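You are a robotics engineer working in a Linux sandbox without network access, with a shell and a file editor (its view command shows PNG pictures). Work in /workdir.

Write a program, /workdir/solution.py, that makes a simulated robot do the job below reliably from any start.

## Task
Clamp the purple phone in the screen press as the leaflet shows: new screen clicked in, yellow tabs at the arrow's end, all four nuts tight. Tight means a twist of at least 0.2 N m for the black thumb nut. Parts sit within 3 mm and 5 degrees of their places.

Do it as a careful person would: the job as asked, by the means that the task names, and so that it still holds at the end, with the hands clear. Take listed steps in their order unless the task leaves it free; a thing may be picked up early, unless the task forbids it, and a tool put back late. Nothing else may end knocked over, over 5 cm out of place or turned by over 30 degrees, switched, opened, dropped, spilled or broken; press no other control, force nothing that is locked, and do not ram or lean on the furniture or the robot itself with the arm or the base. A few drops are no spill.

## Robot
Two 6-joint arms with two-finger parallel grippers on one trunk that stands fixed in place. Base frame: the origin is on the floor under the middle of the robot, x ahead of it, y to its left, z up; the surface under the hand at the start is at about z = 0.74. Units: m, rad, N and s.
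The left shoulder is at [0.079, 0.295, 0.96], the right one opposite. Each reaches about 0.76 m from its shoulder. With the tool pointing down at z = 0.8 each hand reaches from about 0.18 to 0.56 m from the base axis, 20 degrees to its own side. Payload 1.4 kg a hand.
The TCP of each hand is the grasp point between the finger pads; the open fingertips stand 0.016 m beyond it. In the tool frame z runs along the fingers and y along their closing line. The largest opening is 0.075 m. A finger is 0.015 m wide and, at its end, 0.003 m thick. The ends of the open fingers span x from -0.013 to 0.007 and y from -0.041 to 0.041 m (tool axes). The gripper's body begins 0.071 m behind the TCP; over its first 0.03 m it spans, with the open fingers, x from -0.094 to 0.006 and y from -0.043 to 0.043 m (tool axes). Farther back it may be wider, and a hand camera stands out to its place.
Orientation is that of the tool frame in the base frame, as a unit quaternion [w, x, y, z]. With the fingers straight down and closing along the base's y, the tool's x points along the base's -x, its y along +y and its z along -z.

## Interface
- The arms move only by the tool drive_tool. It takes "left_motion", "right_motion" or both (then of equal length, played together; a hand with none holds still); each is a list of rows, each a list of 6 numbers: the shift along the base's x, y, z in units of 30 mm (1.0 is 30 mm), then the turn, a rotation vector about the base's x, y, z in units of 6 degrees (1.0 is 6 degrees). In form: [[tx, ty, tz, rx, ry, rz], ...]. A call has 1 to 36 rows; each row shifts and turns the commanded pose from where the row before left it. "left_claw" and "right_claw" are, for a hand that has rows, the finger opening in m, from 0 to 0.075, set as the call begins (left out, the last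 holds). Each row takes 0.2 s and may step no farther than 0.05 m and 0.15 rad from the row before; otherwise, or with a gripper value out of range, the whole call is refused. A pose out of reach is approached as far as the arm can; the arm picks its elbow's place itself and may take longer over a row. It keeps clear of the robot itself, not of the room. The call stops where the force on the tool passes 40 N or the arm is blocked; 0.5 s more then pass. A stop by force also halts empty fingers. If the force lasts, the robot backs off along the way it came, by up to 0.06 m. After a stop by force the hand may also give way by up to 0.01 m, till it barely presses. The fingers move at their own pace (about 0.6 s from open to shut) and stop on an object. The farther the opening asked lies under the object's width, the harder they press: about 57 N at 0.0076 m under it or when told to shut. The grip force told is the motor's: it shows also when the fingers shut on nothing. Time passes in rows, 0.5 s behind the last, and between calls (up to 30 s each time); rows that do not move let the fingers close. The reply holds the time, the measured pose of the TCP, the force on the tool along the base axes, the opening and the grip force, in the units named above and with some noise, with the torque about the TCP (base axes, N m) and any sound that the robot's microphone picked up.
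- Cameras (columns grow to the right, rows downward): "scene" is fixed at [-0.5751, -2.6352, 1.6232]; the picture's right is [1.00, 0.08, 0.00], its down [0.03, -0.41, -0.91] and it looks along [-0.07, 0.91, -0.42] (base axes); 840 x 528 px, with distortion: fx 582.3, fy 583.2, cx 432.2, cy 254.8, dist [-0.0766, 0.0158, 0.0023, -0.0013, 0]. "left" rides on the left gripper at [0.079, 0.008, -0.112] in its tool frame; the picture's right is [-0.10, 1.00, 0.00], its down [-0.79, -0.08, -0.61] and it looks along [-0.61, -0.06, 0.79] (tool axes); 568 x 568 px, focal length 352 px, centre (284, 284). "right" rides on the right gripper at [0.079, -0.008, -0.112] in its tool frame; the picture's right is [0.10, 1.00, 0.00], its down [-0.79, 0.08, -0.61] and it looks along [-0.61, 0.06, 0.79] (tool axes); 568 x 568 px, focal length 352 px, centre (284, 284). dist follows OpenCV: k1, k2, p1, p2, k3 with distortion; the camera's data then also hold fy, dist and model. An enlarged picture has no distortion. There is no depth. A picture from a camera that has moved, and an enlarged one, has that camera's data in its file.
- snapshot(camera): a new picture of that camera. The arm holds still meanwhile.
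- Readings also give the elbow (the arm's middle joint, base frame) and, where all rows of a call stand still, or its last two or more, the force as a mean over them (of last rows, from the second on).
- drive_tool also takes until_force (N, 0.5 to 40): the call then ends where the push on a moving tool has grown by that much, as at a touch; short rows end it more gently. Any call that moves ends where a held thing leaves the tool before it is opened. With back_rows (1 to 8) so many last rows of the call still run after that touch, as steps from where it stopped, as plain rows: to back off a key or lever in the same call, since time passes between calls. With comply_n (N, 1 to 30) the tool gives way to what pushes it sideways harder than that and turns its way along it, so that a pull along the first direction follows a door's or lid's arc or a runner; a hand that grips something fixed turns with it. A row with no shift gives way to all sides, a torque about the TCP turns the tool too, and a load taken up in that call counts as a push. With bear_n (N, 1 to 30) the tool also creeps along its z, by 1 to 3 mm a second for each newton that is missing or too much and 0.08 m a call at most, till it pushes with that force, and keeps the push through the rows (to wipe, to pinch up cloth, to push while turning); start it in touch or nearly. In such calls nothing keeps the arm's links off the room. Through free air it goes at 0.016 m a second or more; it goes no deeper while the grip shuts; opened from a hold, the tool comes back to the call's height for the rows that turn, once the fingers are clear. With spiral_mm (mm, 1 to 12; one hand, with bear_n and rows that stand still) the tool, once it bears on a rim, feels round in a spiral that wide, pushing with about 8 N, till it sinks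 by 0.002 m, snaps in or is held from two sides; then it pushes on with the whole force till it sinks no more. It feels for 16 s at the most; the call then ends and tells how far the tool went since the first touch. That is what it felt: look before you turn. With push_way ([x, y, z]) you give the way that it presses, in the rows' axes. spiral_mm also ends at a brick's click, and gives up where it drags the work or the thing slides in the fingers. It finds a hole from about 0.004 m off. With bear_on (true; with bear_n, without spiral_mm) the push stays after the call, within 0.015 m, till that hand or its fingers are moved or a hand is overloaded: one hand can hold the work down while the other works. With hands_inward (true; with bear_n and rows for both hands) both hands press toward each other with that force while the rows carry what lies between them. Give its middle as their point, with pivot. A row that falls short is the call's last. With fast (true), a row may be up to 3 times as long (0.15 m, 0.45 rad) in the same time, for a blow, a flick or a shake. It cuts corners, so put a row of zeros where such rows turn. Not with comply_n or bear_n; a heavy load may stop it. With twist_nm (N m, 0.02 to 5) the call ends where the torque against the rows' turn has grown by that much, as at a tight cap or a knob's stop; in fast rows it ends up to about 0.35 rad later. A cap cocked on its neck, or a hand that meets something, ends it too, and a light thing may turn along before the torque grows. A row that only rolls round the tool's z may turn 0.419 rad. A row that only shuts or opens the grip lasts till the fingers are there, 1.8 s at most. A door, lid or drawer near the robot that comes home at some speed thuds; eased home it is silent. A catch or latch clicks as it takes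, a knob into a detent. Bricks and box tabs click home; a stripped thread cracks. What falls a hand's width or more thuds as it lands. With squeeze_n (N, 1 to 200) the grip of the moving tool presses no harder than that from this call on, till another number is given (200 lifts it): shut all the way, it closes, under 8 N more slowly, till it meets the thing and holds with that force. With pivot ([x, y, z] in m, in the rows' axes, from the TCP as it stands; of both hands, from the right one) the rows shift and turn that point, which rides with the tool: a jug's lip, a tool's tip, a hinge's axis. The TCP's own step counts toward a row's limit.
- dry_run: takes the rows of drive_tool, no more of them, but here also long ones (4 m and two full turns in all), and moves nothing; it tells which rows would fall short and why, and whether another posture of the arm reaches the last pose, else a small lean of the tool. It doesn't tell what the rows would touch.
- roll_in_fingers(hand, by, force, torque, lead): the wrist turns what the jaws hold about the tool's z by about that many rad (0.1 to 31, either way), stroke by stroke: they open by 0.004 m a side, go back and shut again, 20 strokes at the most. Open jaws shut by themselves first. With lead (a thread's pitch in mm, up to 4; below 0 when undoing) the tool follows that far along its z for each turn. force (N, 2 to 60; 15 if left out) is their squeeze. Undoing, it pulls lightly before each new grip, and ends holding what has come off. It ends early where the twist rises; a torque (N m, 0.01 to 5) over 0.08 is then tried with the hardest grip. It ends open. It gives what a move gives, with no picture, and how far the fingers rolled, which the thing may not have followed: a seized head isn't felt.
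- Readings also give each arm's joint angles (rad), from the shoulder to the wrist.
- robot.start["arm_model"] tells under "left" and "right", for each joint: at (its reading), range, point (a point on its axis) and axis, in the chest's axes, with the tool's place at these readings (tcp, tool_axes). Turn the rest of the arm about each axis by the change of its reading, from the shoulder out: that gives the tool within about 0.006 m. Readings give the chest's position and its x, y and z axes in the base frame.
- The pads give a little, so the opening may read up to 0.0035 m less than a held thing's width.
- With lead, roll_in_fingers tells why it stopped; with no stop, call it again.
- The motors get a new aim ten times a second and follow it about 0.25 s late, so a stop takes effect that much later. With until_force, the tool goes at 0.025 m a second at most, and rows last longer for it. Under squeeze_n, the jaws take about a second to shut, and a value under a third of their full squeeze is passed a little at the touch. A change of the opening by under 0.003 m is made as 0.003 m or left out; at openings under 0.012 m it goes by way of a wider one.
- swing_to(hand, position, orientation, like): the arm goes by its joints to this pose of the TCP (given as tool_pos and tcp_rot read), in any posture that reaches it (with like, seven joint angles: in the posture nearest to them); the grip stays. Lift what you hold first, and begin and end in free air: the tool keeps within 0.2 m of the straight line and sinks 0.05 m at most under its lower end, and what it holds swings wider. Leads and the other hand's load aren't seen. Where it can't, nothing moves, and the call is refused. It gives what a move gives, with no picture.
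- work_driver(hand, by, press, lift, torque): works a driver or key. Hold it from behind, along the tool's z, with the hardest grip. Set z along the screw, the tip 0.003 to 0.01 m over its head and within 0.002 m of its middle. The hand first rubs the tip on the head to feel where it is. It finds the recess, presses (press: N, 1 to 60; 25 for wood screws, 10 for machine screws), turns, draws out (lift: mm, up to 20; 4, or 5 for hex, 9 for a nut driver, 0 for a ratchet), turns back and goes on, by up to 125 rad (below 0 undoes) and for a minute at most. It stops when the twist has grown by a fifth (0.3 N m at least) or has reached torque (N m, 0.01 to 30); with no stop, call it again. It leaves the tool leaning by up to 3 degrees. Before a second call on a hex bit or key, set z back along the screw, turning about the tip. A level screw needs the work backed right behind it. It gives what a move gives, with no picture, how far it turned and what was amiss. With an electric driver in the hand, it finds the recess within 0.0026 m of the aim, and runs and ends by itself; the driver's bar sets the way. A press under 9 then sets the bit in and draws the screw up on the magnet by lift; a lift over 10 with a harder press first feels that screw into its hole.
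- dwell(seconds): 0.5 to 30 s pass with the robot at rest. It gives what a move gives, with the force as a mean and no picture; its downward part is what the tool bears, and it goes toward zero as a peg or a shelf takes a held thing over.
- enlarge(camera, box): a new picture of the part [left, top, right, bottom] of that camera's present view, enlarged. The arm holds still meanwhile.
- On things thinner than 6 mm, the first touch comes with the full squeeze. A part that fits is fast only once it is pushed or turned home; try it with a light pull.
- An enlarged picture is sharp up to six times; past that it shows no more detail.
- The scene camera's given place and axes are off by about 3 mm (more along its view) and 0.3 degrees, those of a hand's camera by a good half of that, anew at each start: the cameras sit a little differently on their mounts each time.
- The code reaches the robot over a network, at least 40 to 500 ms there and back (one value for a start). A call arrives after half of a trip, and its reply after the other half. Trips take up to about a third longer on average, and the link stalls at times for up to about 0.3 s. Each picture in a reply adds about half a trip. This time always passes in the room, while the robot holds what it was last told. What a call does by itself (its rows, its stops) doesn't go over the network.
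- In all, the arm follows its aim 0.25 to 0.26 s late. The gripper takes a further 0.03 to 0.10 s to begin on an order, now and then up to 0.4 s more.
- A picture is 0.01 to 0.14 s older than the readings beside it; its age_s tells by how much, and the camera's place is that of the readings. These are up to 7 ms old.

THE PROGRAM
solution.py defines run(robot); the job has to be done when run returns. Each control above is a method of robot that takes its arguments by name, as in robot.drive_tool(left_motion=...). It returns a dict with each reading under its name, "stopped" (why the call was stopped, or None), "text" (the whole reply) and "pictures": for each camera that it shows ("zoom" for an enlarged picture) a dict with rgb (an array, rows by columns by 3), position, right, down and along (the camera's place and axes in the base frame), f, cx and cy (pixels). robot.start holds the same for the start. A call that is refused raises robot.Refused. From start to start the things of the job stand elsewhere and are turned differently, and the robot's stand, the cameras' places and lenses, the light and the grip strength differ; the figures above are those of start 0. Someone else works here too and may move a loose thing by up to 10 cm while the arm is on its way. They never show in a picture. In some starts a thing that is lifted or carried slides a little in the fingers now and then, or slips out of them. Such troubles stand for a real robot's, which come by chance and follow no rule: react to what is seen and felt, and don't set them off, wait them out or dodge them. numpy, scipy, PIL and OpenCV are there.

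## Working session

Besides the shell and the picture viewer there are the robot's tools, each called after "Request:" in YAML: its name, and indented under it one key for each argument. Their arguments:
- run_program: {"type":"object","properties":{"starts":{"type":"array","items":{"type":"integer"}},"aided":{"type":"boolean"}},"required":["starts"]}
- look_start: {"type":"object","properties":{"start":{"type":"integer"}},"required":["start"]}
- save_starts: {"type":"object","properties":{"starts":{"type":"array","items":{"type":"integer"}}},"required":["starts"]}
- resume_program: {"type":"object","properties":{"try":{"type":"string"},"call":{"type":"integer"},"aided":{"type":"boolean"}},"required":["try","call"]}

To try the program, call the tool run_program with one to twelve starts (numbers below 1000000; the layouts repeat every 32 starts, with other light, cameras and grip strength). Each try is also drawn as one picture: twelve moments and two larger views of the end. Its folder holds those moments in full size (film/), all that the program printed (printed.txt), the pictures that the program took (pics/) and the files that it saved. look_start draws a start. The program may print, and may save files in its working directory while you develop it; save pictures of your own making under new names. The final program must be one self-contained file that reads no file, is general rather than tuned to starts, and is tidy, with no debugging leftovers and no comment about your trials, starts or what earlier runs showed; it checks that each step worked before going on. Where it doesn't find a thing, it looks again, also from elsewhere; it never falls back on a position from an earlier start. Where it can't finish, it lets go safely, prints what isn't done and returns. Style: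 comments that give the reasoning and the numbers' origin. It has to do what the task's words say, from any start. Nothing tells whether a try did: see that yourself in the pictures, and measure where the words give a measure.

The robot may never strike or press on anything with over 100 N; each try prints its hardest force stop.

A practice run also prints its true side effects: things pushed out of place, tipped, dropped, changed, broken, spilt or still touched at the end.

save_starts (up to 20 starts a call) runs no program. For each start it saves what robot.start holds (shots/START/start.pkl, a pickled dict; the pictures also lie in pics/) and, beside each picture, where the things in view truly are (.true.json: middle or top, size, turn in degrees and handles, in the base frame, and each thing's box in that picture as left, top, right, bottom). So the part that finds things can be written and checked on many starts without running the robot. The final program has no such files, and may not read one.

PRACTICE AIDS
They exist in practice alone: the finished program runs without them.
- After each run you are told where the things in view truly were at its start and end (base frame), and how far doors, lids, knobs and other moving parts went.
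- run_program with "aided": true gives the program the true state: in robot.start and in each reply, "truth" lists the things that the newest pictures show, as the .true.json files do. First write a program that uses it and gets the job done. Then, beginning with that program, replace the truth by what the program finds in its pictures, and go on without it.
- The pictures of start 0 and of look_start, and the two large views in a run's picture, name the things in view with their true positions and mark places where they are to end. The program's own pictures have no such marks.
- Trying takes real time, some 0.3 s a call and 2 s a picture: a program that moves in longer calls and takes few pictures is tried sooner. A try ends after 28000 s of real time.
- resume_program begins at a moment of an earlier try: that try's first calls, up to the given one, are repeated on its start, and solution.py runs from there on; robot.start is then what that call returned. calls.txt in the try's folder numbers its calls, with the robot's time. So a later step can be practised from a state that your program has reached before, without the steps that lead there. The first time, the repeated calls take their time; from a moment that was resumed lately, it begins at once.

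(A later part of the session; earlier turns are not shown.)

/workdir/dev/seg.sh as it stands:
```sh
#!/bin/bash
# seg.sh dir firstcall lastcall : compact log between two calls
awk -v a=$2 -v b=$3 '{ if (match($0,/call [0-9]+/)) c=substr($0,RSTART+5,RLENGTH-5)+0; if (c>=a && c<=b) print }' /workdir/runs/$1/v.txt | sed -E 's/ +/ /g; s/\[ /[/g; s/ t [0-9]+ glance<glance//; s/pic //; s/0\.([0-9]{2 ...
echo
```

View /workdir/dev/v.png

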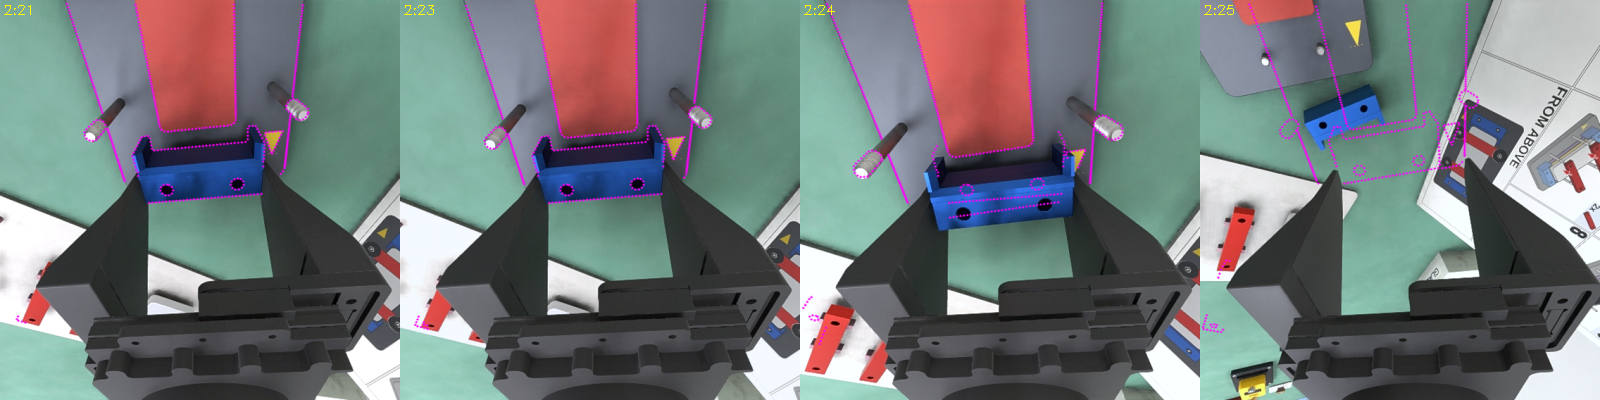

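```bash
cd /workdir/dev; for s in 29 30; do grep -v "seat cost" ../runs/043_start$s/v.txt | sed -n '24,60p' | grep "settle\|grip left 0.0 \|call" | cut -c1-150; done; for s in 7 23 25; do echo == $s; a=$(grep "saved phone" ../runs/043_start$s/v.txt | awk '{print $NF}'); ./seg.sh 043_start$s $((a+1)) $((a+64)) 300; done
```

```text
  [pic 16 call 42 t 85 glance<glance]
  settle left [ 0.7  0.2  6.5 -0.1 -0.2 -0.4] F [ 4.2 -0.7 10.9]
  grip left 0.0 -> 0.0455 50.2 F [ 5.1 -1.1  6.2]
  call 61 drive_tool stopped stopped in row 2 (left hand): the held thing left the tool; the commanded pose is now the  []
  [pic 17 call 65 t 120 glance<glance]
  settle left [-0.4 -0.7  6.4 -0.3  0.1 -0.3] F [ 2.2  0.2 11. ]
  grip left 0.0 -> 0.0455 50.5 F [-6.3  1.   3.5]
  call 84 drive_tool stopped stopped in row 2 (left hand): the held thing left the tool; the commanded pose is now the  []
  [pic 18 call 88 t 153 glance<glance]
  settle left [-0.6 -0.6  6.  -0.1 -0.  -0.3] F [-5.1  2.5 10.5]
  grip left 0.0 -> 0.0455 50.5 F [ 3.6 -1.3  5. ]
  call 107 drive_tool stopped stopped in row 2 (left hand): the held thing left the tool; the commanded pose is now the  []
  [pic 19 call 111 t 188 glance<glance]
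  settle left [-1.4 -0.3  6.5  0.1  0.3 -0.2] F [-3.9  0.9  9.3]
  grip left 0.0 -> 0.0455 49.8 F [-6.2  1.7  4.9]
  call 129 drive_tool stopped stopped in row 3 (left hand): the held thing left the tool; the commanded pose is now the  []
== FAILED in base 131 Traceback (most recent call last):
  [pic 16 call 41 t 102 glance<glance]
  settle left [-0.1 -0.3  0.3 -0.  -0.3 -0. ] F [ 3.5 -1.5  0.3]
  grip left 0.0 -> 0.0456 50.6 F [-8.   3.4 -0.8]
  call 57 drive_tool stopped stopped in row 3 (left hand): the held thing left the tool; the commanded pose is now the  []
  [pic 17 call 61 t 156 glance<glance]
  settle left [-0.2  0.5  0.5  0.  -0.   0.2] F [ 0.7 -0.4  0.3]
  grip left 0.0 -> 0.0456 51.0 F [1.2 0.3 1.2]
  call 74 drive_tool stopped stopped in row 3 (left hand): the held thing left the tool; the commanded pose is now the  []
  [pic 18 call 78 t 201 glance<glance]
  settle left [-0.3  0.7 -0.  -0.  -0.   0.1] F [-3.1  1.4 -0.2]
  grip left 0.0 -> 0.0456 50.8 F [ 0.4 -1.   0.3]
  call 92 drive_tool stopped stopped in row 3 (left hand): the held thing left the tool; the commanded pose is now the  []
  [pic 19 call 96 t 248 glance<glance]
  settle left [ 0.1  0.2  0.3 -0.2 -0.   0.1] F [ 0.8 -0.1 -0.1]
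  grip left 0.0 -> 0.0456 50.3 F [-3.2  3.4  0. ]
  call 112 drive_tool stopped stopped in row 2 (left hand): the held thing left the tool; the commanded pose is now the  []
== FAILED in base 114 Traceback (most recent call last):
== 7
 [43 call 139]; caught up screen [1.5 -0.9 0. 0. -0. -0.3]; tool [-1.1 0.7 -2. -0. 0.3 0.1] screen:.79 pad:1.00 stop:.86; settle left [0.7 0.7 -0.7 0.1 -0.2 -0. ] F [-4.1 -1. 0.9]
[44 call 141]; tool [0.6 -0.6 0.9 -0.1 -0.1 -0.1] screen:.84 pad:1.00 stop:1.00; settle left [0.5 0.3 -0.8 0.2 -0.2 0. ] F [-0.6 -1. 1.8]; grip left 0.0 -> 0.0537 12.8 F [0.8 0. -0.6]
[45 call 146]; tool [-0.5 0.1 -1.3 -0. 0.2 0. ] pad:1.00 stop:1.00 held .98 [-0.3 -0. -1. -0.1 0.1 -0.2]; take screen True
[46 call 150]; tool [-1.1 -0.2 -1.2 0.1 0.2 -0.1] phone:.96 base:.73 stop:.68 held .91 [-0. -0. -0. 0. 0. 0.]; settle left [0.4 -1.1 2.2 0.1 -0.2 -0.2] F [4. -2.1 -0.8]
[47 call 161]; tool [0.4 1.1 -0.4 0.1 0. 0.1] phone:.91 base:.75 stop:.84 stop:.94 held .87 [-0. -0. -0. 0. 0. -0.]; misfit screen [1.1 2.1] [1. 0.3 1.8 0.3 -0.2 0. ]; settle left [0.2 -0.2 -0.2 -0. 0.1 0.1] F [-1.1 0.4 -1.4]
[48 call 164]; tool [-0.3 -0.6 -0.2 0. 0. -0.1] phone:.95 base:.70 stop:.80 stop:.97 held .87 [-0. -0. -0. 0. 0. -0.]; misfit screen [1. -0.3] [-0.3 -0.9 -0.4 0. 0.1 -0. ]; settle left [-0. 0.5 -0.2 0. 0.2 -0. ] F [4.5 -1.7 0.3]
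[49 call 170]; tool [-0.2 -0.2 -0.2 0.1 -0. -0. ] phone:.89 base:.69 stop:.80 stop:.72 held .91 [-0. -0. -0. 0. 0. -0.]; misfit screen [0.5 -0.2] [-0.4 0.3 -0.4 0.1 0.2 -0. ]; settle left [-0.3 -0.6 0. 0.1 -0. -0.1] F [6.2 -2.5 0.2]
[50 call 176]; tool [0.3 1.5 -0.4 0. 0. 0.1] base:.67 stop:.64 stop:.92 held 1.00 [-0. -0. -0. -0. 0. -0.]; misfit screen [1.4 -0.3] [0.2 1.4 -0.4 0.1 0. 0. ]; settle left [-0.1 -0.5 0.5 -0.2 -0.1 0. ] F [-4.9 1.3 0.8]
[51 call 179]; tool [0.2 -0.5 0.6 0. -0.1 -0. ] base:.70 stop:.81 stop:.94 held 1.00 [-0. -0. -0. -0. 0. -0.]; misfit screen [1.1 1.3] [0.2 -1.1 1.1 -0.2 -0.2 0. ]; settle left [0.1 -0. -0.7 -0.2 -0.1 0.1] F [10.1 -3.9 -0.2]
[52 call 182]; tool [-0.4 -0.2 -0.6 0.1 0.1 -0.1] base:.67 stop:.87 stop:.94 held 1.00 [-0. -0. -0. -0. 0. -0.]; misfit screen [0.5 -1.2] [-0.3 -0.4 -1.3 -0.1 -0.1 -0. ]; put True; grip left 0.0611 -> 0.0605 0.0 F [-2.2 1. -1.3]
[53 call 185]; tool [0.2 0.8 0.5 0. -0. 0.1] screen:1.00 base:.67 stop:.90 stop:1.00; misfit screen [0.5 0.1] [0.1 -0.4 0.1 0. 0. -0.1]; sits screen True 1.0; == saved screen at call 185
[54 call 187]; tool [0.3 -0.4 -0.2 -0.1 -0.1 0. ] phone:.80 screen:1.00 base:.81 stop:.77 stop:.80; grip left 0.0 -> 0.0007 0.2 F [-7.1 4.1 0.3]; settle left [-0.7 0.5 -1.2 -0. 0. -0. ] F [-3.8 1.3 -1. ]; bear 20 {} z 784.2 F [-3.4 1.3 20.6] t 469; bear 25 {} z 783.0 F [-5.5 1.8 25. ] t 473; bear 3 

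== 23
 [39 call 120]; tool [0.2 0.5 -0.2 0. -0.1 0. ] screen:.83 pad:1.00; settle left [0.2 -0.4 0.2 0.1 0. 0.1] F [-1.7 -0.4 0.5]
[40 call 123]; tool [0.7 -0.4 0.7 -0.1 -0.2 -0.1] screen:.85 pad:1.00; settle left [0.1 -0.3 0.6 0. 0.2 0.2] F [2. -0.1 -0.3]; grip left 0.0 -> 0.0537 14.0 F [-0.7 -0.3 0.6]
[41 call 127]; tool [0.1 0.4 -0.2 -0. -0. 0. ] pad:1.00 held .98 [-0.2 -0.1 -0.3 -0.3 -0. -0. ]; take screen True
[42 call 130]; tool [-0.5 -0.5 0.1 -0. 0.1 -0.1] phone:.93 base:.85 stop:.78 held .85 [0. -0. 0. 0. -0. 0.]; settle left [0.1 -0.2 0.4 -0.2 -0. 0.2] F [-5.4 2. -0.4]
[43 call 134]; tool [0.2 0.3 0. 0. -0. 0. ] phone:1.00 base:.78 stop:.97 stop:.78 held .82 [0. -0. 0. 0. -0. -0.]; misfit screen [0.5 0.6] [0.2 0.1 0.5 -0.1 -0. 0.2]; settle left [0.1 0.3 -0.8 0.1 -0.2 0.1] F [-4.2 2. -1.3]
[44 call 139]; tool [-0. 0.1 -0.3 -0. 0. 0. ] base:.74 stop:.92 stop:.69 held 1.00 [-0. -0. -0. -0. 0. -0.]; misfit screen [0.6 -1. ] [0.1 0.4 -1.1 0.1 -0.1 0.1]; put True; grip left 0.0611 -> 0.0616 0.0 F [0.8 0.3 -0.1]
[45 call 142]; tool [-0.2 0.2 -0.8 0.1 0.1 -0. ] phone:.61 screen:1.00 base:.84 stop:.88 stop:.83; misfit screen [0.5 0.1] [-0.4 0.3 0. -0. 0. 0. ]; sits screen True 1.0; == saved screen at call 142
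[46 call 144]; tool [0.8 0.4 0.5 -0. -0.2 0.1] phone:.87 base:.84 stop:.93 stop:.98; grip left 0.0 -> 0.0 40.9 F [-0.2 1.2 -0.1]; settle left [-0.2 -0.6 0.3 -0. 0.1 -0.2] F [-2.2 1.3 -0.4]; bear 20 {} z 785.1 F [-4.3 0.3 22.9] t 302; bear 25 {} z 784.3 F [-4.8 0.3 26. ] t 305; bear 3 {} z 788.0 F [5
[47 call 159]; tool [-0. -0.6 0.3 0.1 -0.1 -0.1] phone:.66 base:.83 stop:.90 stop:.80; grip left 0.0 -> 0.0 9.9 F [1.6 -0.7 0.3]; settle left [-0.6 -0.4 0.8 -0.1 -0. -0. ] F [5.3 -2.8 -0.9]; bear 20 {} z 785.4 F [-1.7 -0.5 20.9] t 349; bear 25 {} z 784.3 F [-5.6 3.1 26.5] t 352; bear 3 {} z 787.5 F 
[48 call 175]; tool [0.2 -0.5 0.4 0. -0.1 -0.1] phone:.98 base:.82 stop:.88 stop:.76; grip left 0.0 -> 0.0 0.1 F [-2.1 1.2 -1.3]; settle left [0.6 -0.3 1.2 -0.2 -0.2 0. ] F [-4.6 2.8 0.5]; bear 20 {} z 785.2 F [-1.6 -1.5 20.2] t 402; bear 25 {} z 784.2 F [-4. -1.1 24.9] t 405; bear 3 {} z 787.8 F [3

== 25
 [43 call 154]; tool [0.7 -1.9 -1.3 -0.1 0. -0.2] screen:.95 pad:1.00; settle left [-0.6 -0.2 -1.5 -0.2 0.2 0.1] F [4. 2.9 -0.7]
[44 call 157]; tool [0. 0.4 -0.1 0.1 0. 0.1] screen:.96 pad:1.00; settle left [-0.4 0.6 1.2 0.1 -0.1 0. ] F [-6.4 -3.9 0. ]; grip left 0.0 -> 0.0539 16.5 F [-6.7 -3.6 0.3]
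[45 call 164]; tool [0.5 -0.9 -1. -0. 0.1 -0.1] pad:.97 held .99 [-1.4 -0.1 -2.5 -0.1 -0.5 -0.1]; take screen True
[46 call 167]; tool [0.5 1.3 1.8 0.1 -0.2 0.2] phone:.89 stop:.75 base:.73 stop:.90 held .82 [-0.2 0. 6.4 -0. 0.9 -0. ]; settle left [-0.1 -0.5 -1.3 0.1 -0.1 -0.1] F [7. 0.9 -0.9]
[47 call 170]; tool [0.1 -0.4 -0.2 -0.1 0. -0. ] phone:.84 stop:.71 base:.74 stop:.96 held .85 [1.8 0. -0.7 -0.2 -1. -0.1]; misfit screen [1.2 -0.3] [0.7 0.9 -1.4 -1. -0.1 -0. ]; settle left [-0.1 0.3 -0.8 0.1 0.1 0.1] F [-5. -0.5 -1.1]
[48 call 176]; tool [0.5 0.5 1. 0. -0.1 0.1] phone:.94 stop:.78 base:.76 stop:.98 held .86 [0.5 -0. -0.2 -0.1 -0.2 0. ]; misfit screen [1.7 0.3] [0.5 1.4 0.1 -0.1 -0.1 0.2]; settle left [-0.6 0.2 0.1 0.1 0. 0. ] F [4.1 -1.1 -0.3]
[49 call 182]; tool [0.2 -0.9 0.7 -0. -0.1 -0.1] stop:.77 base:.69 stop:1.00 held .81 [2.1 0.2 -1. -0.1 -0.9 -0.3]; misfit screen [1.4 1.6] [0.2 1.2 0.8 -0.8 0. 0.2]; settle left [-0.6 0.5 0.4 0.1 -0.2 0.1] F [-2.3 -0.5 -0.4]
[50 call 188]; tool [0.5 0.7 0.7 0.1 -0.1 0.1] phone:.97 stop:.76 base:.79 stop:1.00 held .78 [-0. 0. -0. -0. 0. 0.]; misfit screen [1.6 1.5] [-0.1 1.6 1.1 0.2 -0.3 0.1]; settle left [0.5 0.4 -0. -0.1 -0.1 -0.1] F [2.8 -0.9 0. ]
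[51 call 195]; caught up base [-0.4 0.9 0. -0. -0. 0.2]; tool [0.3 0.1 0.7 0. -0.1 0. ] phone:.97 stop:.78 base:.79 stop:1.00 held .76 [0.5 -0. -0.2 -0.1 -1.6 0.1]; misfit screen [1.3 2.5] [1. 0.5 0.7 -1.6 0.1 -0.1]; settle left [-0.5 0. -0.2 -0.1 0. 0.2] F [4.3 -0.4 -0.1]
[52 call 201]; tool [0.3 0.4 0.8 0.1 -0.1 0. ] phone:.93 stop:.71 base:.75 stop:1.00 held .79 [-0.1 0.1 -0.1 -0.3 -0.4 -0.1]; misfit screen [1. 1.1] [-0.1 0.6 0.5 -0.5 -0.3 0.3]; settle left [0.3 -0.1 -1.1 0.1 0.1 -0. ] F [-1.4 0.8 -1.4]
[53 call 208]; tool [0.3 1. -0. -0. -0. 0.1] phone:.78 stop:.72 base:.76 stop:.90 held 1.00 [-1.8 -0.2 -0.2 0. -0.9 0.1]; misfit screen [0.7 -0.4] [0.5 -0.2 -1.2 -0.7 0.2 -0.1]; put True; grip left 0.0611 -> 0.0617 0.1 F [4.5 -0.8 -1.1]
[54 call 211]; tool [0.5 0.1 0.6 0. -0.1 0. ] phone:.63 stop:.83 base:.84 screen:.91 stop:.97; misfit screen [4.3 0.3] [-0.7 -4.2 0.3 -0.1 0. 0.1]; sits screen False .91; misfit screen [1. 5.9] [1. -0.1 5. -0.8 0.2 0. ]; plan screen left 0.7 yaw 180 pitch -0 lean 0 tip [5. -0. -4.] to [557.1 293.5 7
[55 call 213]; tool [-0. 1. 1. 0.1 -0.1 0.1] phone:.83 stop:.80 base:.81 screen:.64 stop:.96; settle left [-0.3 -1. -0.5 -0.2 0. -0.2] F [-2.1 1.2 -0.2]; 
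```

```bash
cd /workdir; ls; wc -l dev/src/*; cat dev/build.sh; cat dev/src/10_geom.py dev/src/20_shapes.py
```

```text
__pycache__
dev
pics
runs
shots
solution.py
start0
   176 dev/src/10_geom.py
   136 dev/src/20_shapes.py
   258 dev/src/30_vision.py
   217 dev/src/40_arm.py
   105 dev/src/50_world.py
   185 dev/src/55_find.py
   127 dev/src/57_map.py
   232 dev/src/60_plan.py
   406 dev/src/70_hands.py
   438 dev/src/80_job.py
  2280 total
#!/bin/bash
# build.sh [extra files]: concatenate the sources (and test drivers) into solution.py
cd /workdir; cat dev/src/*.py "$@" > solution.py; python3 -m py_compile solution.py
import re
from collections import namedtuple
from functools import lru_cache, partial
from itertools import chain, product

import cv2
import numpy as np
from scipy.ndimage import gaussian_filter1d
from scipy.spatial import ConvexHull
from scipy.spatial.transform import Rotation

MM = 1e-3
DEG = np.pi / 180
UP = np.array([0.0, 0.0, 1.0])


# ---------------------------------------------------------------- poses (4 x 4 matrices)

def rot_x(a):
    c, s = np.cos(a), np.sin(a)
    return np.array([[1, 0, 0, 0], [0, c, -s, 0], [0, s, c, 0], [0, 0, 0, 1.0]])


def rot_y(a):
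    c, s = np.cos(a), np.sin(a)
    return np.array([[c, 0, s, 0], [0, 1, 0, 0], [-s, 0, c, 0], [0, 0, 0, 1.0]])


def rot_z(a):
    c, s = np.cos(a), np.sin(a)
    return np.array([[c, -s, 0, 0], [s, c, 0, 0], [0, 0, 1, 0], [0, 0, 0, 1.0]])


def shift(x=0.0, y=0.0, z=0.0):
    pose = np.eye(4)
    pose[:3, 3] = x, y, z
    return pose


def flat(x, y, z, yaw):
    """Pose of a thing that lies level."""
    return shift(x, y, z) @ rot_z(yaw)


def inv(pose):
    out = np.eye(4)
    out[:3, :3] = pose[:3, :3].T
    out[:3, 3] = -out[:3, :3] @ pose[:3, 3]
    return out


def apply(pose, points):
    return np.asarray(points, float) @ pose[:3, :3].T + pose[:3, 3]


def moved(pose, step):
    """The pose shifted by step[:3] and turned about its own origin by step[3:], in the outer axes."""
    out = pose.copy()
    out[:3, :3] = cv2.Rodrigues(np.array(step[3:], float))[0] @ pose[:3, :3]
    out[:3, 3] += step[:3]
    return out


def between(start, end):
    """The step that takes start to end: moved(start, step) == end."""
    turn = Rotation.from_matrix(end[:3, :3] @ start[:3, :3].T).as_rotvec()
    return np.r_[end[:3, 3] - start[:3, 3], turn]


def raised(pose, height):
    return shift(z=height) @ pose


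def yaw_of(pose):
    return np.arctan2(pose[1, 0], pose[0, 0])


def tilt_of(pose):
    return np.arccos(np.clip(pose[2, 2], -1, 1))


def wrap(angle):
    return (angle + np.pi) % (2 * np.pi) - np.pi


def norm(vector):
    return float(np.linalg.norm(vector))


def pointing(yaw, pitch=0.0, lean=0.0):
    """Tool axes: straight down, then leaned about its x, pitched about the closing line
    (above zero the camera's side dips) and turned about the vertical."""
    return rot_z(yaw) @ rot_y(-pitch) @ rot_x(lean) @ np.diag([-1.0, 1, -1, 1])


# ---------------------------------------------------------------- the arms' links
# Lengths and ranges are those of robot.start["arm_model"], turned to the upright posture.
# Joints: swivel, shoulder, elbow, wrist pitch, wrist yaw, roll; the right arm mirrors the left.

SIDE = {"left": 1, "right": -1}
UPPER_ARM, FOREARM, ELBOW_OFFSET = 0.264, 0.245, 0.06
WRIST, HAND, CRANK = 0.074, 0.1663, 0.044
STRETCHED = np.arctan2(ELBOW_OFFSET, FOREARM)
JOINT_LOW = np.array([-2.583, -1.536, -np.inf, -1.536, 0.035, -2.059])
JOINT_HIGH = np.array([3.019, 2.059, 3.054, 1.536, 3.107, 2.059])


def swivel_axis(hand):
    return np.array([0.06, 0.3 * SIDE[hand], 0.96])


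def link_frames(hand, q):
    """The frame behind each joint, and last the tool's."""
    side = SIDE[hand]
    steps = [shift(*swivel_axis(hand)) @ rot_z(-side * q[0]),
             shift(0.02) @ rot_y(q[1]),
             shift(z=UPPER_ARM) @ rot_y(q[2]),
             shift(-ELBOW_OFFSET, 0, FOREARM) @ rot_y(q[3]),
             shift(z=WRIST) @ rot_x(-side * (q[4] - np.pi / 2)),
             rot_z(-side * q[5]),
             shift(CRANK, 0, HAND)]
    frames = steps[:1]
    for step in steps[1:]:
        frames.append(frames[-1] @ step)
    return frames


def forward(hand, q):
    return link_frames(hand, q)[-1]


def inverse(hand, pose):
    """Joint angles (elbow up) for a tool pose; out of reach the elbow comes out bent backwards."""
    side = SIDE[hand]
    wrist = apply(pose, [-CRANK, 0, -HAND]) - swivel_axis(hand)
    swivel = np.arctan2(wrist[1], wrist[0])
    m = rot_z(-swivel) @ pose
    pitch = np.arctan2(m[0, 2], m[2, 2]) % (2 * np.pi)
    out = np.hypot(wrist[0], wrist[1]) - 0.02 - WRIST * np.sin(pitch)
    up = wrist[2] - WRIST * np.cos(pitch)
    lower = np.hypot(ELBOW_OFFSET, FOREARM)
    cosine = (out ** 2 + up ** 2 - UPPER_ARM ** 2 - lower ** 2) / (2 * UPPER_ARM * lower)
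    bend = np.arccos(max(cosine, -1)) if cosine <= 1 else -np.sqrt(2 * (cosine - 1))
    shoulder = np.arctan2(out, up) - np.arctan2(lower * np.sin(bend), UPPER_ARM + lower * np.cos(bend))
    return np.array([-side * swivel, shoulder, bend + STRETCHED, pitch - shoulder - bend - STRETCHED,
                     np.pi / 2 + side * np.arcsin(np.clip(m[1, 2], -1, 1)), -side * np.arctan2(m[1, 0], m[1, 1])])


def room(q):
    """Room to the nearest joint limit in rad. Within 0.28 rad of full stretch the arm can't be placed
    finely, and the room there is counted in length: 0.1 stands for 15 mm of reach."""
    bend = q[2] - STRETCHED
    return min(np.min(q - JOINT_LOW), np.min(JOINT_HIGH - q), 0.43 * (bend * abs(bend) - 0.28 ** 2))


# The shelf that carries the arms and their two pedestals, as boxes (mm), and balls that enclose the hand,
# its camera and the line of sight to the fingertips (x, z in the tool frame, radius); fitted to dry runs.
STAND = np.array([[[-100, -435, 830], [170, 435, 860]], [[0, 257, 860], [140, 343, 952]],
                  [[0, -343, 860], [140, -257, 952]]]) * MM
HAND_BALLS = np.array([[0, 10, 23], [-33, -73, 65], [-32, -153, 65], [78, -120, 14], [50, -70, 14]]) * MM


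def stand_gap(pose):
    """How far the hand is from where the robot would refuse to go, with 12 mm to spare."""
    centres = (HAND_BALLS[:, :2] @ pose[:3, ::2].T + pose[:3, 3])[:, None]
    beyond = np.maximum(np.maximum(STAND[:, 0] - centres, centres - STAND[:, 1]), 0)
    return (np.linalg.norm(beyond, axis=2) - HAND_BALLS[:, 2:]).min() - 0.012


def gravity_torques(hand, q):
    """Rough load (N m) on shoulder, elbow and wrist pitch; the links bend in step with it."""
    frames = link_frames(hand, q)
    masses = [(1, [0, 0, 0.13], 1.5), (2, [-0.05, 0, 0.12], 1.0), (3, [0, 0, 0.05], 0.45), (5, [0, 0, 0.07], 1.1)]
    outward = frames[0][:3, 0]
    return np.array([sum(9.8 * mass * outward @ (apply(frames[link], centre) - frames[joint][:3, 3])
                         for link, centre, mass in masses if link >= joint) for joint in (1, 2, 3)])


# ---------------------------------------------------------------- shapes

class Piece:
    """A convex solid, or a flat mark on a top (1) or bottom (-1) face. Its outline is looked for
    in the given colour."""

    def __init__(self, points_mm, colour=None, mark=0):
        self.points = np.array(points_mm, float) * MM
        self.colour, self.mark = colour, mark
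        self.planes = None
        if not mark:
            planes = ConvexHull(self.points).equations
            self.planes = planes[np.unique(planes.round(5), axis=0, return_index=True)[1]]


def rounded(length, width, radius, z, x=0.0, y=0.0):
    """Outline of a rectangle with round corners at height z."""
    points = []
    for quarter, (sx, sy) in enumerate([(1, 1), (-1, 1), (-1, -1), (1, -1)]):
        for a in np.linspace(quarter, quarter + 1, 5 if radius else 1) * np.pi / 2:
            points.append([x + sx * (length / 2 - radius) + radius * np.cos(a),
                           y + sy * (width / 2 - radius) + radius * np.sin(a), z])
    return points


def slab(length, width, radius, bottom, top, x=0.0, y=0.0):
    return rounded(length, width, radius, bottom, x, y) + rounded(length, width, radius, top, x, y)


def circle(diameter, z, x=0.0, y=0.0, corners=24):
    return [[x + diameter / 2 * np.cos(a), y + diameter / 2 * np.sin(a), z]
            for a in np.arange(corners) * 2 * np.pi / corners]


def rod(diameter, bottom, top, x=0.0, y=0.0, corners=24):
    return circle(diameter, bottom, x, y, corners) + circle(diameter, top, x, y, corners)


QUADRANTS = [(1, 1), (-1, -1), (1, -1), (-1, 1)]

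# All sizes are in mm, measured by fitting these shapes to enlarged hand-camera pictures. Each origin
# is the middle of the underside. The arrow and the yellow tabs lie towards -x, a stop's wings towards +x.
TABLE = 0.74
PLATE_TOP, BED_TOP, STUD_TOP = 16.0, 22.0, 70.0
PIN_X, STUD_X, STUD_Y, STOP_HOLE_X = 76.0, 36.0, 46.0, -7.6
NUT_HEAD, NUT_TOP = 6.7, 17.0


def bevelled(length, width, radius, height, bevel):
    return (slab(length, width, radius, bevel, height - bevel)
            + slab(length - 2 * bevel, width - 2 * bevel, radius - bevel, 0, height))


SHAPES = {
    "base": [Piece(slab(109.6, 47.7, 4, PLATE_TOP, BED_TOP - 0.4), "red"),
             Piece([[-80.5, -49.2, PLATE_TOP], [-64.1, -55.4, PLATE_TOP], [-64.1, -43, PLATE_TOP]], "yellow", mark=1),
             Piece(slab(200, 120, 7.6, 0, 14.8)),
             Piece(rounded(199.4, 119.1, 7.5, 15), "grey", mark=1),
             Piece(rounded(200, 120, 7.6, 2.7), "dark", mark=1)]
    + [Piece(rod(5.9, 56.6, STUD_TOP - 1.7, i * STUD_X, j * STUD_Y, 16) + circle(4.2, STUD_TOP, i * STUD_X, j * STUD_Y, 16),
             "steel") for i, j in QUADRANTS]
    + [Piece(rod(5.6, PLATE_TOP, 56.2, i * STUD_X, j * STUD_Y, 8)) for i, j in QUADRANTS]
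    + [Piece(rod(5, PLATE_TOP, 27.3, i * PIN_X, j * 20, 8)) for i, j in QUADRANTS],
    "stop": [Piece([[x, y, z] for y in (-34, 34) for x, z in [(-15.5, 0), (-15.5, 26), (3.3, 26), (5.9, 23.3), (5.9, 0)]],
                   "blue")]
    + [Piece([[x, s * y, z] for x in (5.9, 15.5) for y, z in [(29.6, 0), (29.6, 23), (32.5, 26), (34, 26), (34, 0)]],
             "blue") for s in (1, -1)]
    + [Piece(circle(7.3, 26, STOP_HOLE_X, y), "dark", mark=1) for y in (-20, 20)],
    "phone": [Piece(bevelled(124, 58, 8.6, 7, 0.9), "purple"),
              Piece(rounded(12.2, 25.2, 0, 7, -49.4), "yellow", mark=1),
              Piece(rounded(114.3, 50, 0, 7), "unpurple", mark=1)]
    + [Piece(slab(108, 0.8, 0, 5, 8, 0, y), "purple") for y in (-28.7, 28.7)]
    + [Piece(slab(0.8, 42, 0, 5, 8, x, 0), "purple") for x in (-61.7, 61.7)],
    "screen": [Piece(bevelled(120, 54.1, 6.2, 3, 0.8), "dark"),
               Piece(rounded(11.9, 25.2, 0, 2.9, -49.8), "tab", mark=1)],
    "pad": [Piece(bevelled(122, 55.9, 5.9, 8, 0.5), "yellow")],
    "plate": [Piece(bevelled(123, 57, 6, 10, 0.5)), Piece(rounded(122.4, 56.4, 6, 10), "silver", mark=1)],
    "bar": [Piece(slab(114, 19.8, 0, 0, 10), "red")]
    + [Piece(circle(7.2, 10, x), "dark", mark=1) for x in (-STUD_Y, STUD_Y)],
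    "nut": [Piece(rod(26.2, NUT_HEAD, NUT_TOP, corners=36), "dark"), Piece(rod(15, 0, NUT_HEAD), "dark"),
            Piece(circle(6.6, NUT_TOP), "dark", mark=1), Piece(circle(6.6, 0), "dark", mark=-1)],
    "leaflet": [Piece([[x, y, z] for y in (-300, 300) for x, z in [(0, 0), (200, 0), (180, 265)]])],
}
# In the phone the screen's black edge runs into shadows, and only its tab is a safe mark.
INLAID_SCREEN = [Piece(SHAPES["screen"][0].points / MM), SHAPES["screen"][1]]
TWO_WAY = ("bar", "pad", "plate")   # these look and work the same when turned round

FINGERTIP = 16.0
# Cuts through a finger in the tool frame: z, x on the camera's side, x on the far side, thickness.
FINGER_CUTS = [(16, 5.0, -5.0, 1.6), (14, 6.0, -6.8, 2.8), (-12.6, 7.1, -26.1, 6.6), (-36, 8.2, -46, 15.1),
               (-54, 8.8, -68, 22)]

# A 45 mm case behind the lens, square to the camera's view.
CAMERA_CASE = Piece([[x, y, z] for y in (-32, 32) for x, z in [(59, -125), (97, -96), (119, -124), (81, -153)]])


@lru_cache(maxsize=None)
def hand_shape(opening):
    """Both fingers, their slides, the gripper's body and the camera, for an opening in m."""
    half, pieces = opening / 2 / MM, []
    for s in (1, -1):
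        cuts = [[[x, s * (half + y), z] for x in (near, far) for y in (0, thick)] for z, near, far, thick in FINGER_CUTS]
        pieces += [Piece(cuts[0] + cuts[1] + cuts[2], "dark"), Piece(cuts[2] + cuts[3], "dark"),
                   Piece(cuts[3] + cuts[4], "dark"), Piece(slab(103, 24, 0, -72, -51, -40.5, s * (half + 11)))]
    return pieces + [Piece(slab(104, 100, 0, -170, -60, -44)), CAMERA_CASE]


def grounded(kind, pose, level=0.0):
    """The pose, raised till the thing's lowest point is at this height."""
    return raised(pose, level - min(apply(pose, piece.points)[:, 2].min() for piece in SHAPES[kind]))


def solids(pieces, pose):
    """The convex pieces as they stand: corners, planes and the box round them."""
    back, out = inv(pose), []
    for piece in pieces:
        if not piece.mark:
            corners = apply(pose, piece.points)
            out.append((corners, piece.planes @ back, corners.min(0), corners.max(0)))
    return out


def gap(first, second, enough):
    """A lower bound for the distance between two lists of solids, followed up to enough."""
    least = enough
    if not first or not second:
        return least
    lows, highs = np.array([solid[2] for solid in second]), np.array([solid[3] for solid in second])
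    for corners, planes, low, high in first:
        for k in np.flatnonzero(np.maximum(lows - high, low - highs).max(1) < least):
            others, other_planes = second[k][:2]
            least = min(least, max((others @ planes[:, :3].T + planes[:, 3]).min(0).max(),
                                   (corners @ other_planes[:, :3].T + other_planes[:, 3]).min(0).max()))
    return least
```

```bash
cd /workdir; cat dev/src/40_arm.py
```

```text
# ---------------------------------------------------------------- the arms

class Trouble(Exception):
    """A step did not work."""


class Lost(Trouble):
    """A thing is not where the map has it."""

    def __init__(self, body):
        super().__init__(f"lost sight of the {body.kind}")
        self.body = body


class Ears:
    """The robot, listened to at every call: the screen snaps as it goes home and pops if it comes out."""

    def __init__(self, robot):
        self.robot, self.start, self.clicked = robot, robot.start, False

    def __getattr__(self, control):
        def call(**arguments):
            try:
                reply = getattr(self.robot, control)(**arguments)
            except self.robot.Refused as refusal:
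                raise Trouble(f"{control} was refused: {refusal}") from refusal
            for sound in re.findall("snap|pop", " ".join(re.findall("heard:.*", reply["text"]))):
                self.clicked = sound == "snap"
            return reply
        return call


# What parts the true tool pose from the read one, as one sigma each: joint offsets, bending per N m
# at three joints, the stand's place; then what changes with every move: joint play and a remainder.
ERROR_SIGMA = np.r_[np.array([1, 1.5, 1.5, 3, 3, 3]) * DEG, np.full(3, 0.1 * DEG), np.full(3, 2 * MM),
                    np.full(6, 0.12 * DEG), np.full(3, 0.3 * MM)]
PASSING = slice(12, 21)
OPEN = 0.075
PAD_GIVE = 0.4 * MM   # a held thing is about this much wider than the opening reads
TOUCH = 8.0           # N; after a shake, friction alone shows as up to 4 N upward
# Joint friction holds the arm up to 0.25 degrees (wrist: 0.4) off its aim; a fading shake frees it.
SHAKE = np.array([0.3, 0.3, -0.3, 0.85, 0.85, 1.0]) * DEG


class Arm:
    """One arm. Poses given to its moves are true ones; the error model turns them into aims."""

    def __init__(self, robot, hand, world):
        self.robot, self.hand, self.world = robot, hand, world
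        self.reply = robot.start
        self.aim = self.reading
        self.errors = np.zeros(len(ERROR_SIGMA))
        self.mount = nominal_mount(hand)
        self.calibrated = False
        self.gain = np.ones(3)
        self.held = None      # the body in the fingers
        self.in_hand = None   # its pose in the tool frame
        self.hold_seen = False
        self.hold_width = 0.0
        world.enter(self, ERROR_SIGMA)

    @property
    def reading(self):
        w, x, y, z = self.reply[self.hand + "_tcp_rot"]
        pose = shift(*self.reply[self.hand + "_tool_pos"])
        pose[:3, :3] = Rotation.from_quat([x, y, z, w]).as_matrix()
        return pose

    @property
    def width(self):
        return self.reply[self.hand + "_grip_width"]

    @property
    def tool(self):
        return self.truly(self.reading)

    def bending(self, q, errors):
        bend = errors[:6] + errors[12:18]
        bend[1:4] += errors[6:9] * gravity_torques(self.hand, q)
        return bend

    def truly(self, reading, errors=None):
        errors = self.errors if errors is None else errors
        q = inverse(self.hand, reading)
        return (shift(*(errors[9:12] + errors[18:])) @ forward(self.hand, q + self.bending(q, errors))
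                @ inv(forward(self.hand, q)) @ reading)

    def joints_for(self, pose):
        q = inverse(self.hand, shift(*-(self.errors[9:12] + self.errors[18:])) @ pose)
        return q - self.bending(q, self.errors)

    def aim_for(self, pose):
        """The reading that goes with a true pose; beyond reach, with the nearest pose on the stretched arm."""
        q = self.joints_for(pose)
        return forward(self.hand, q + max(0.0, STRETCHED + 0.1 - q[2]) * np.array([0, -0.49, 1, -0.51, 0, 0]))

    def room_at(self, pose):
        q = self.joints_for(pose)
        return room(q) if pose[0, 3] > 0.42 else min(room(q), 0.025 + 6 * stand_gap(forward(self.hand, q)))

    def sensitivity(self):
        """How the true tool pose changes with each error."""
        reading = self.reading
        tool = self.truly(reading)
        return np.array([between(tool, self.truly(reading, self.errors + 1e-5 * unit)) / 1e-5
                         for unit in np.eye(len(self.errors))]).T

    def drive(self, aims, opening=None, **options):
        """Send the aim through these read poses; false if the robot stopped or fell short."""
        rows, last = [], self.aim
        for aim in aims:
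            step = between(last, aim)
            count = int(max(norm(step[:3]) / 0.045, norm(step[3:]) / 0.14)) + 1
            rows += [np.r_[step[:3] / 0.03, step[3:] / (6 * DEG)] / count] * count
            last = aim
        # Rows count to two decimals, so what is rounded off one is carried over to the next.
        rows = np.diff(np.cumsum(rows, axis=0).round(2), axis=0, prepend=0).round(2).tolist()
        if opening is not None:
            options[self.hand + "_claw"] = float(np.clip(opening, 0, OPEN))
        start, complete = self.aim, True
        for first in range(0, len(rows), 36):
            self.reply = self.robot.drive_tool(**{self.hand + "_motion": rows[first:first + 36]}, **options)
            if self.reply["stopped"] or "short by" in self.reply["text"]:
                complete = False
                break
        # After a stop the robot has put its aim to where the tool is.
        self.aim = last if complete else self.reading
        self.world.forget(self, 0.0 if max(norm(between(start, aim)) for aim in aims) > 0.05 else 0.7)
        if self.held:
            self.held.pose = self.tool @ self.in_hand
            if self.width < self.hold_width - 0.005 or "left the tool" in (self.reply["stopped"] or ""):
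                body, self.held = self.held, None
                raise Lost(body)
        return complete

    def line(self, pose, pace=0.02):
        """Aims along the straight line to a true pose, one for each pace (m) or 0.1 rad."""
        start = self.truly(self.aim)
        step = between(start, pose)
        count = int(max(norm(step[:3]) / pace, norm(step[3:]) / 0.1)) + 1
        return [self.aim_for(moved(start, step * k / count)) for k in range(1, count + 1)]

    def shaken(self, aims, strength=1.5):
        """The aims with a fading shake on them, which ends at the last one."""
        aims = aims + aims[-1:] * max(5, 10 - len(aims))
        fade = np.minimum(1, np.arange(len(aims), 0, -1) / 10) * (-1) ** np.arange(len(aims))
        return [forward(self.hand, inverse(self.hand, aim) + SHAKE * strength * k)
                for aim, k in zip(aims, fade)] + aims[-1:]

    def glide(self, pose, pace=0.02, opening=None):
        return self.drive(self.line(pose, pace), opening)

    def settle(self, pose, within=0.6 * MM):
        """Bring the tool to a pose in free air, taking out friction and the sag under a load.
        False if something holds it up or it keeps falling short."""
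        shortfalls = 0
        for attempt in range(10):
            shortfalls += not self.drive(self.shaken(self.line(pose, 0.01)))
            if self.reply["stopped"] or self.reply[self.hand + "_force"][2] > TOUCH or shortfalls == 3:
                return False
            error = between(self.aim, self.reading)
            off = norm(error[:2]) + 0.25 * abs(error[2]) + 0.03 * norm(error[3:])
            # Each attempt ends up to a millimetre off by chance, so a small error is hardly fed back.
            self.aim = moved(self.aim, (0.25 if off < 2.5 * MM else 0.75) * error)
            if off < within * (1 + attempt / 5):
                break
        return True

    def bear_down(self, aims, force, **options):
        """Go through the aims while the tool sinks, truly plumb, till it bears with this force."""
        way = between(self.aim_for(self.tool), self.aim_for(raised(self.tool, -0.01)))[:3]
        self.drive(aims, bear_n=force, push_way=[float(v) for v in way / norm(way)], **options)
        self.aim = self.reading

    def lift_off(self, height=0.04):
        """Straight up out of touch. A push leaves the aim deeper than the tool, which may take a second go."""
        goal = self.within_reach(raised(self.tool, height))
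        for _ in range(2):
            self.aim = self.reading
            self.glide(goal, 0.006)
            if norm(between(self.tool, goal) / np.repeat([0.012, 4 * DEG], 3)) < 1:
                break

    def within_reach(self, pose, most=28 * DEG, load=np.eye(4)):
        """The pose (of the tool, or of a load in it), leaned outward as far as it takes to reach it."""
        outward = pose[:3, 3] - swivel_axis(self.hand)
        axis = np.cross(outward, UP) / norm(outward[:2])
        tried = [moved(pose, np.r_[0, 0, 0, axis * angle]) for angle in np.linspace(0, most, 15)]
        return max(tried, key=lambda lean: min(self.room_at(lean @ inv(load)), 0.02))

    def require(self, complete):
        """A move through free air may fall short a little, but nothing should stop it."""
        if not complete and self.reply["stopped"]:
            raise Trouble(f"the {self.hand} arm was stopped: {self.reply['stopped']}")

    def grip(self, opening, force=None, rows=2):
        self.drive([self.aim] * rows, opening, **({} if force is None else {"squeeze_n": force}))

    def view_of(self, picture, wide=True):
        if wide:
            self.gain = white_balance(picture["rgb"], self.gain)
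        fingers = hand_shape(round(self.width + (PAD_GIVE if self.held else 0), 4))
        return View(picture, self.tool, self.mount, fingers, self.gain)

    def look(self, at=None, radius=None):
        """A picture; enlarged to the ball round a point, if one is given."""
        if at is None:
            return self.view_of(self.robot.snapshot(camera=self.hand)["pictures"][self.hand])
        wide = self.robot.start["pictures"][self.hand]
        size = wide["rgb"].shape[0]
        local = apply(inv(self.tool @ self.mount), at)
        half = int(np.clip(wide["f"] * radius / local[2], size / 10, size / 2))
        u, v = np.clip([wide["cx"], wide["cy"]] + wide["f"] * local[:2] / local[2], half, size - half).astype(int)
        box = [int(u - half), int(v - half), int(u + half), int(v + half)]
        return self.view_of(self.robot.enlarge(camera=self.hand, box=box)["pictures"]["zoom"], wide=False)
```

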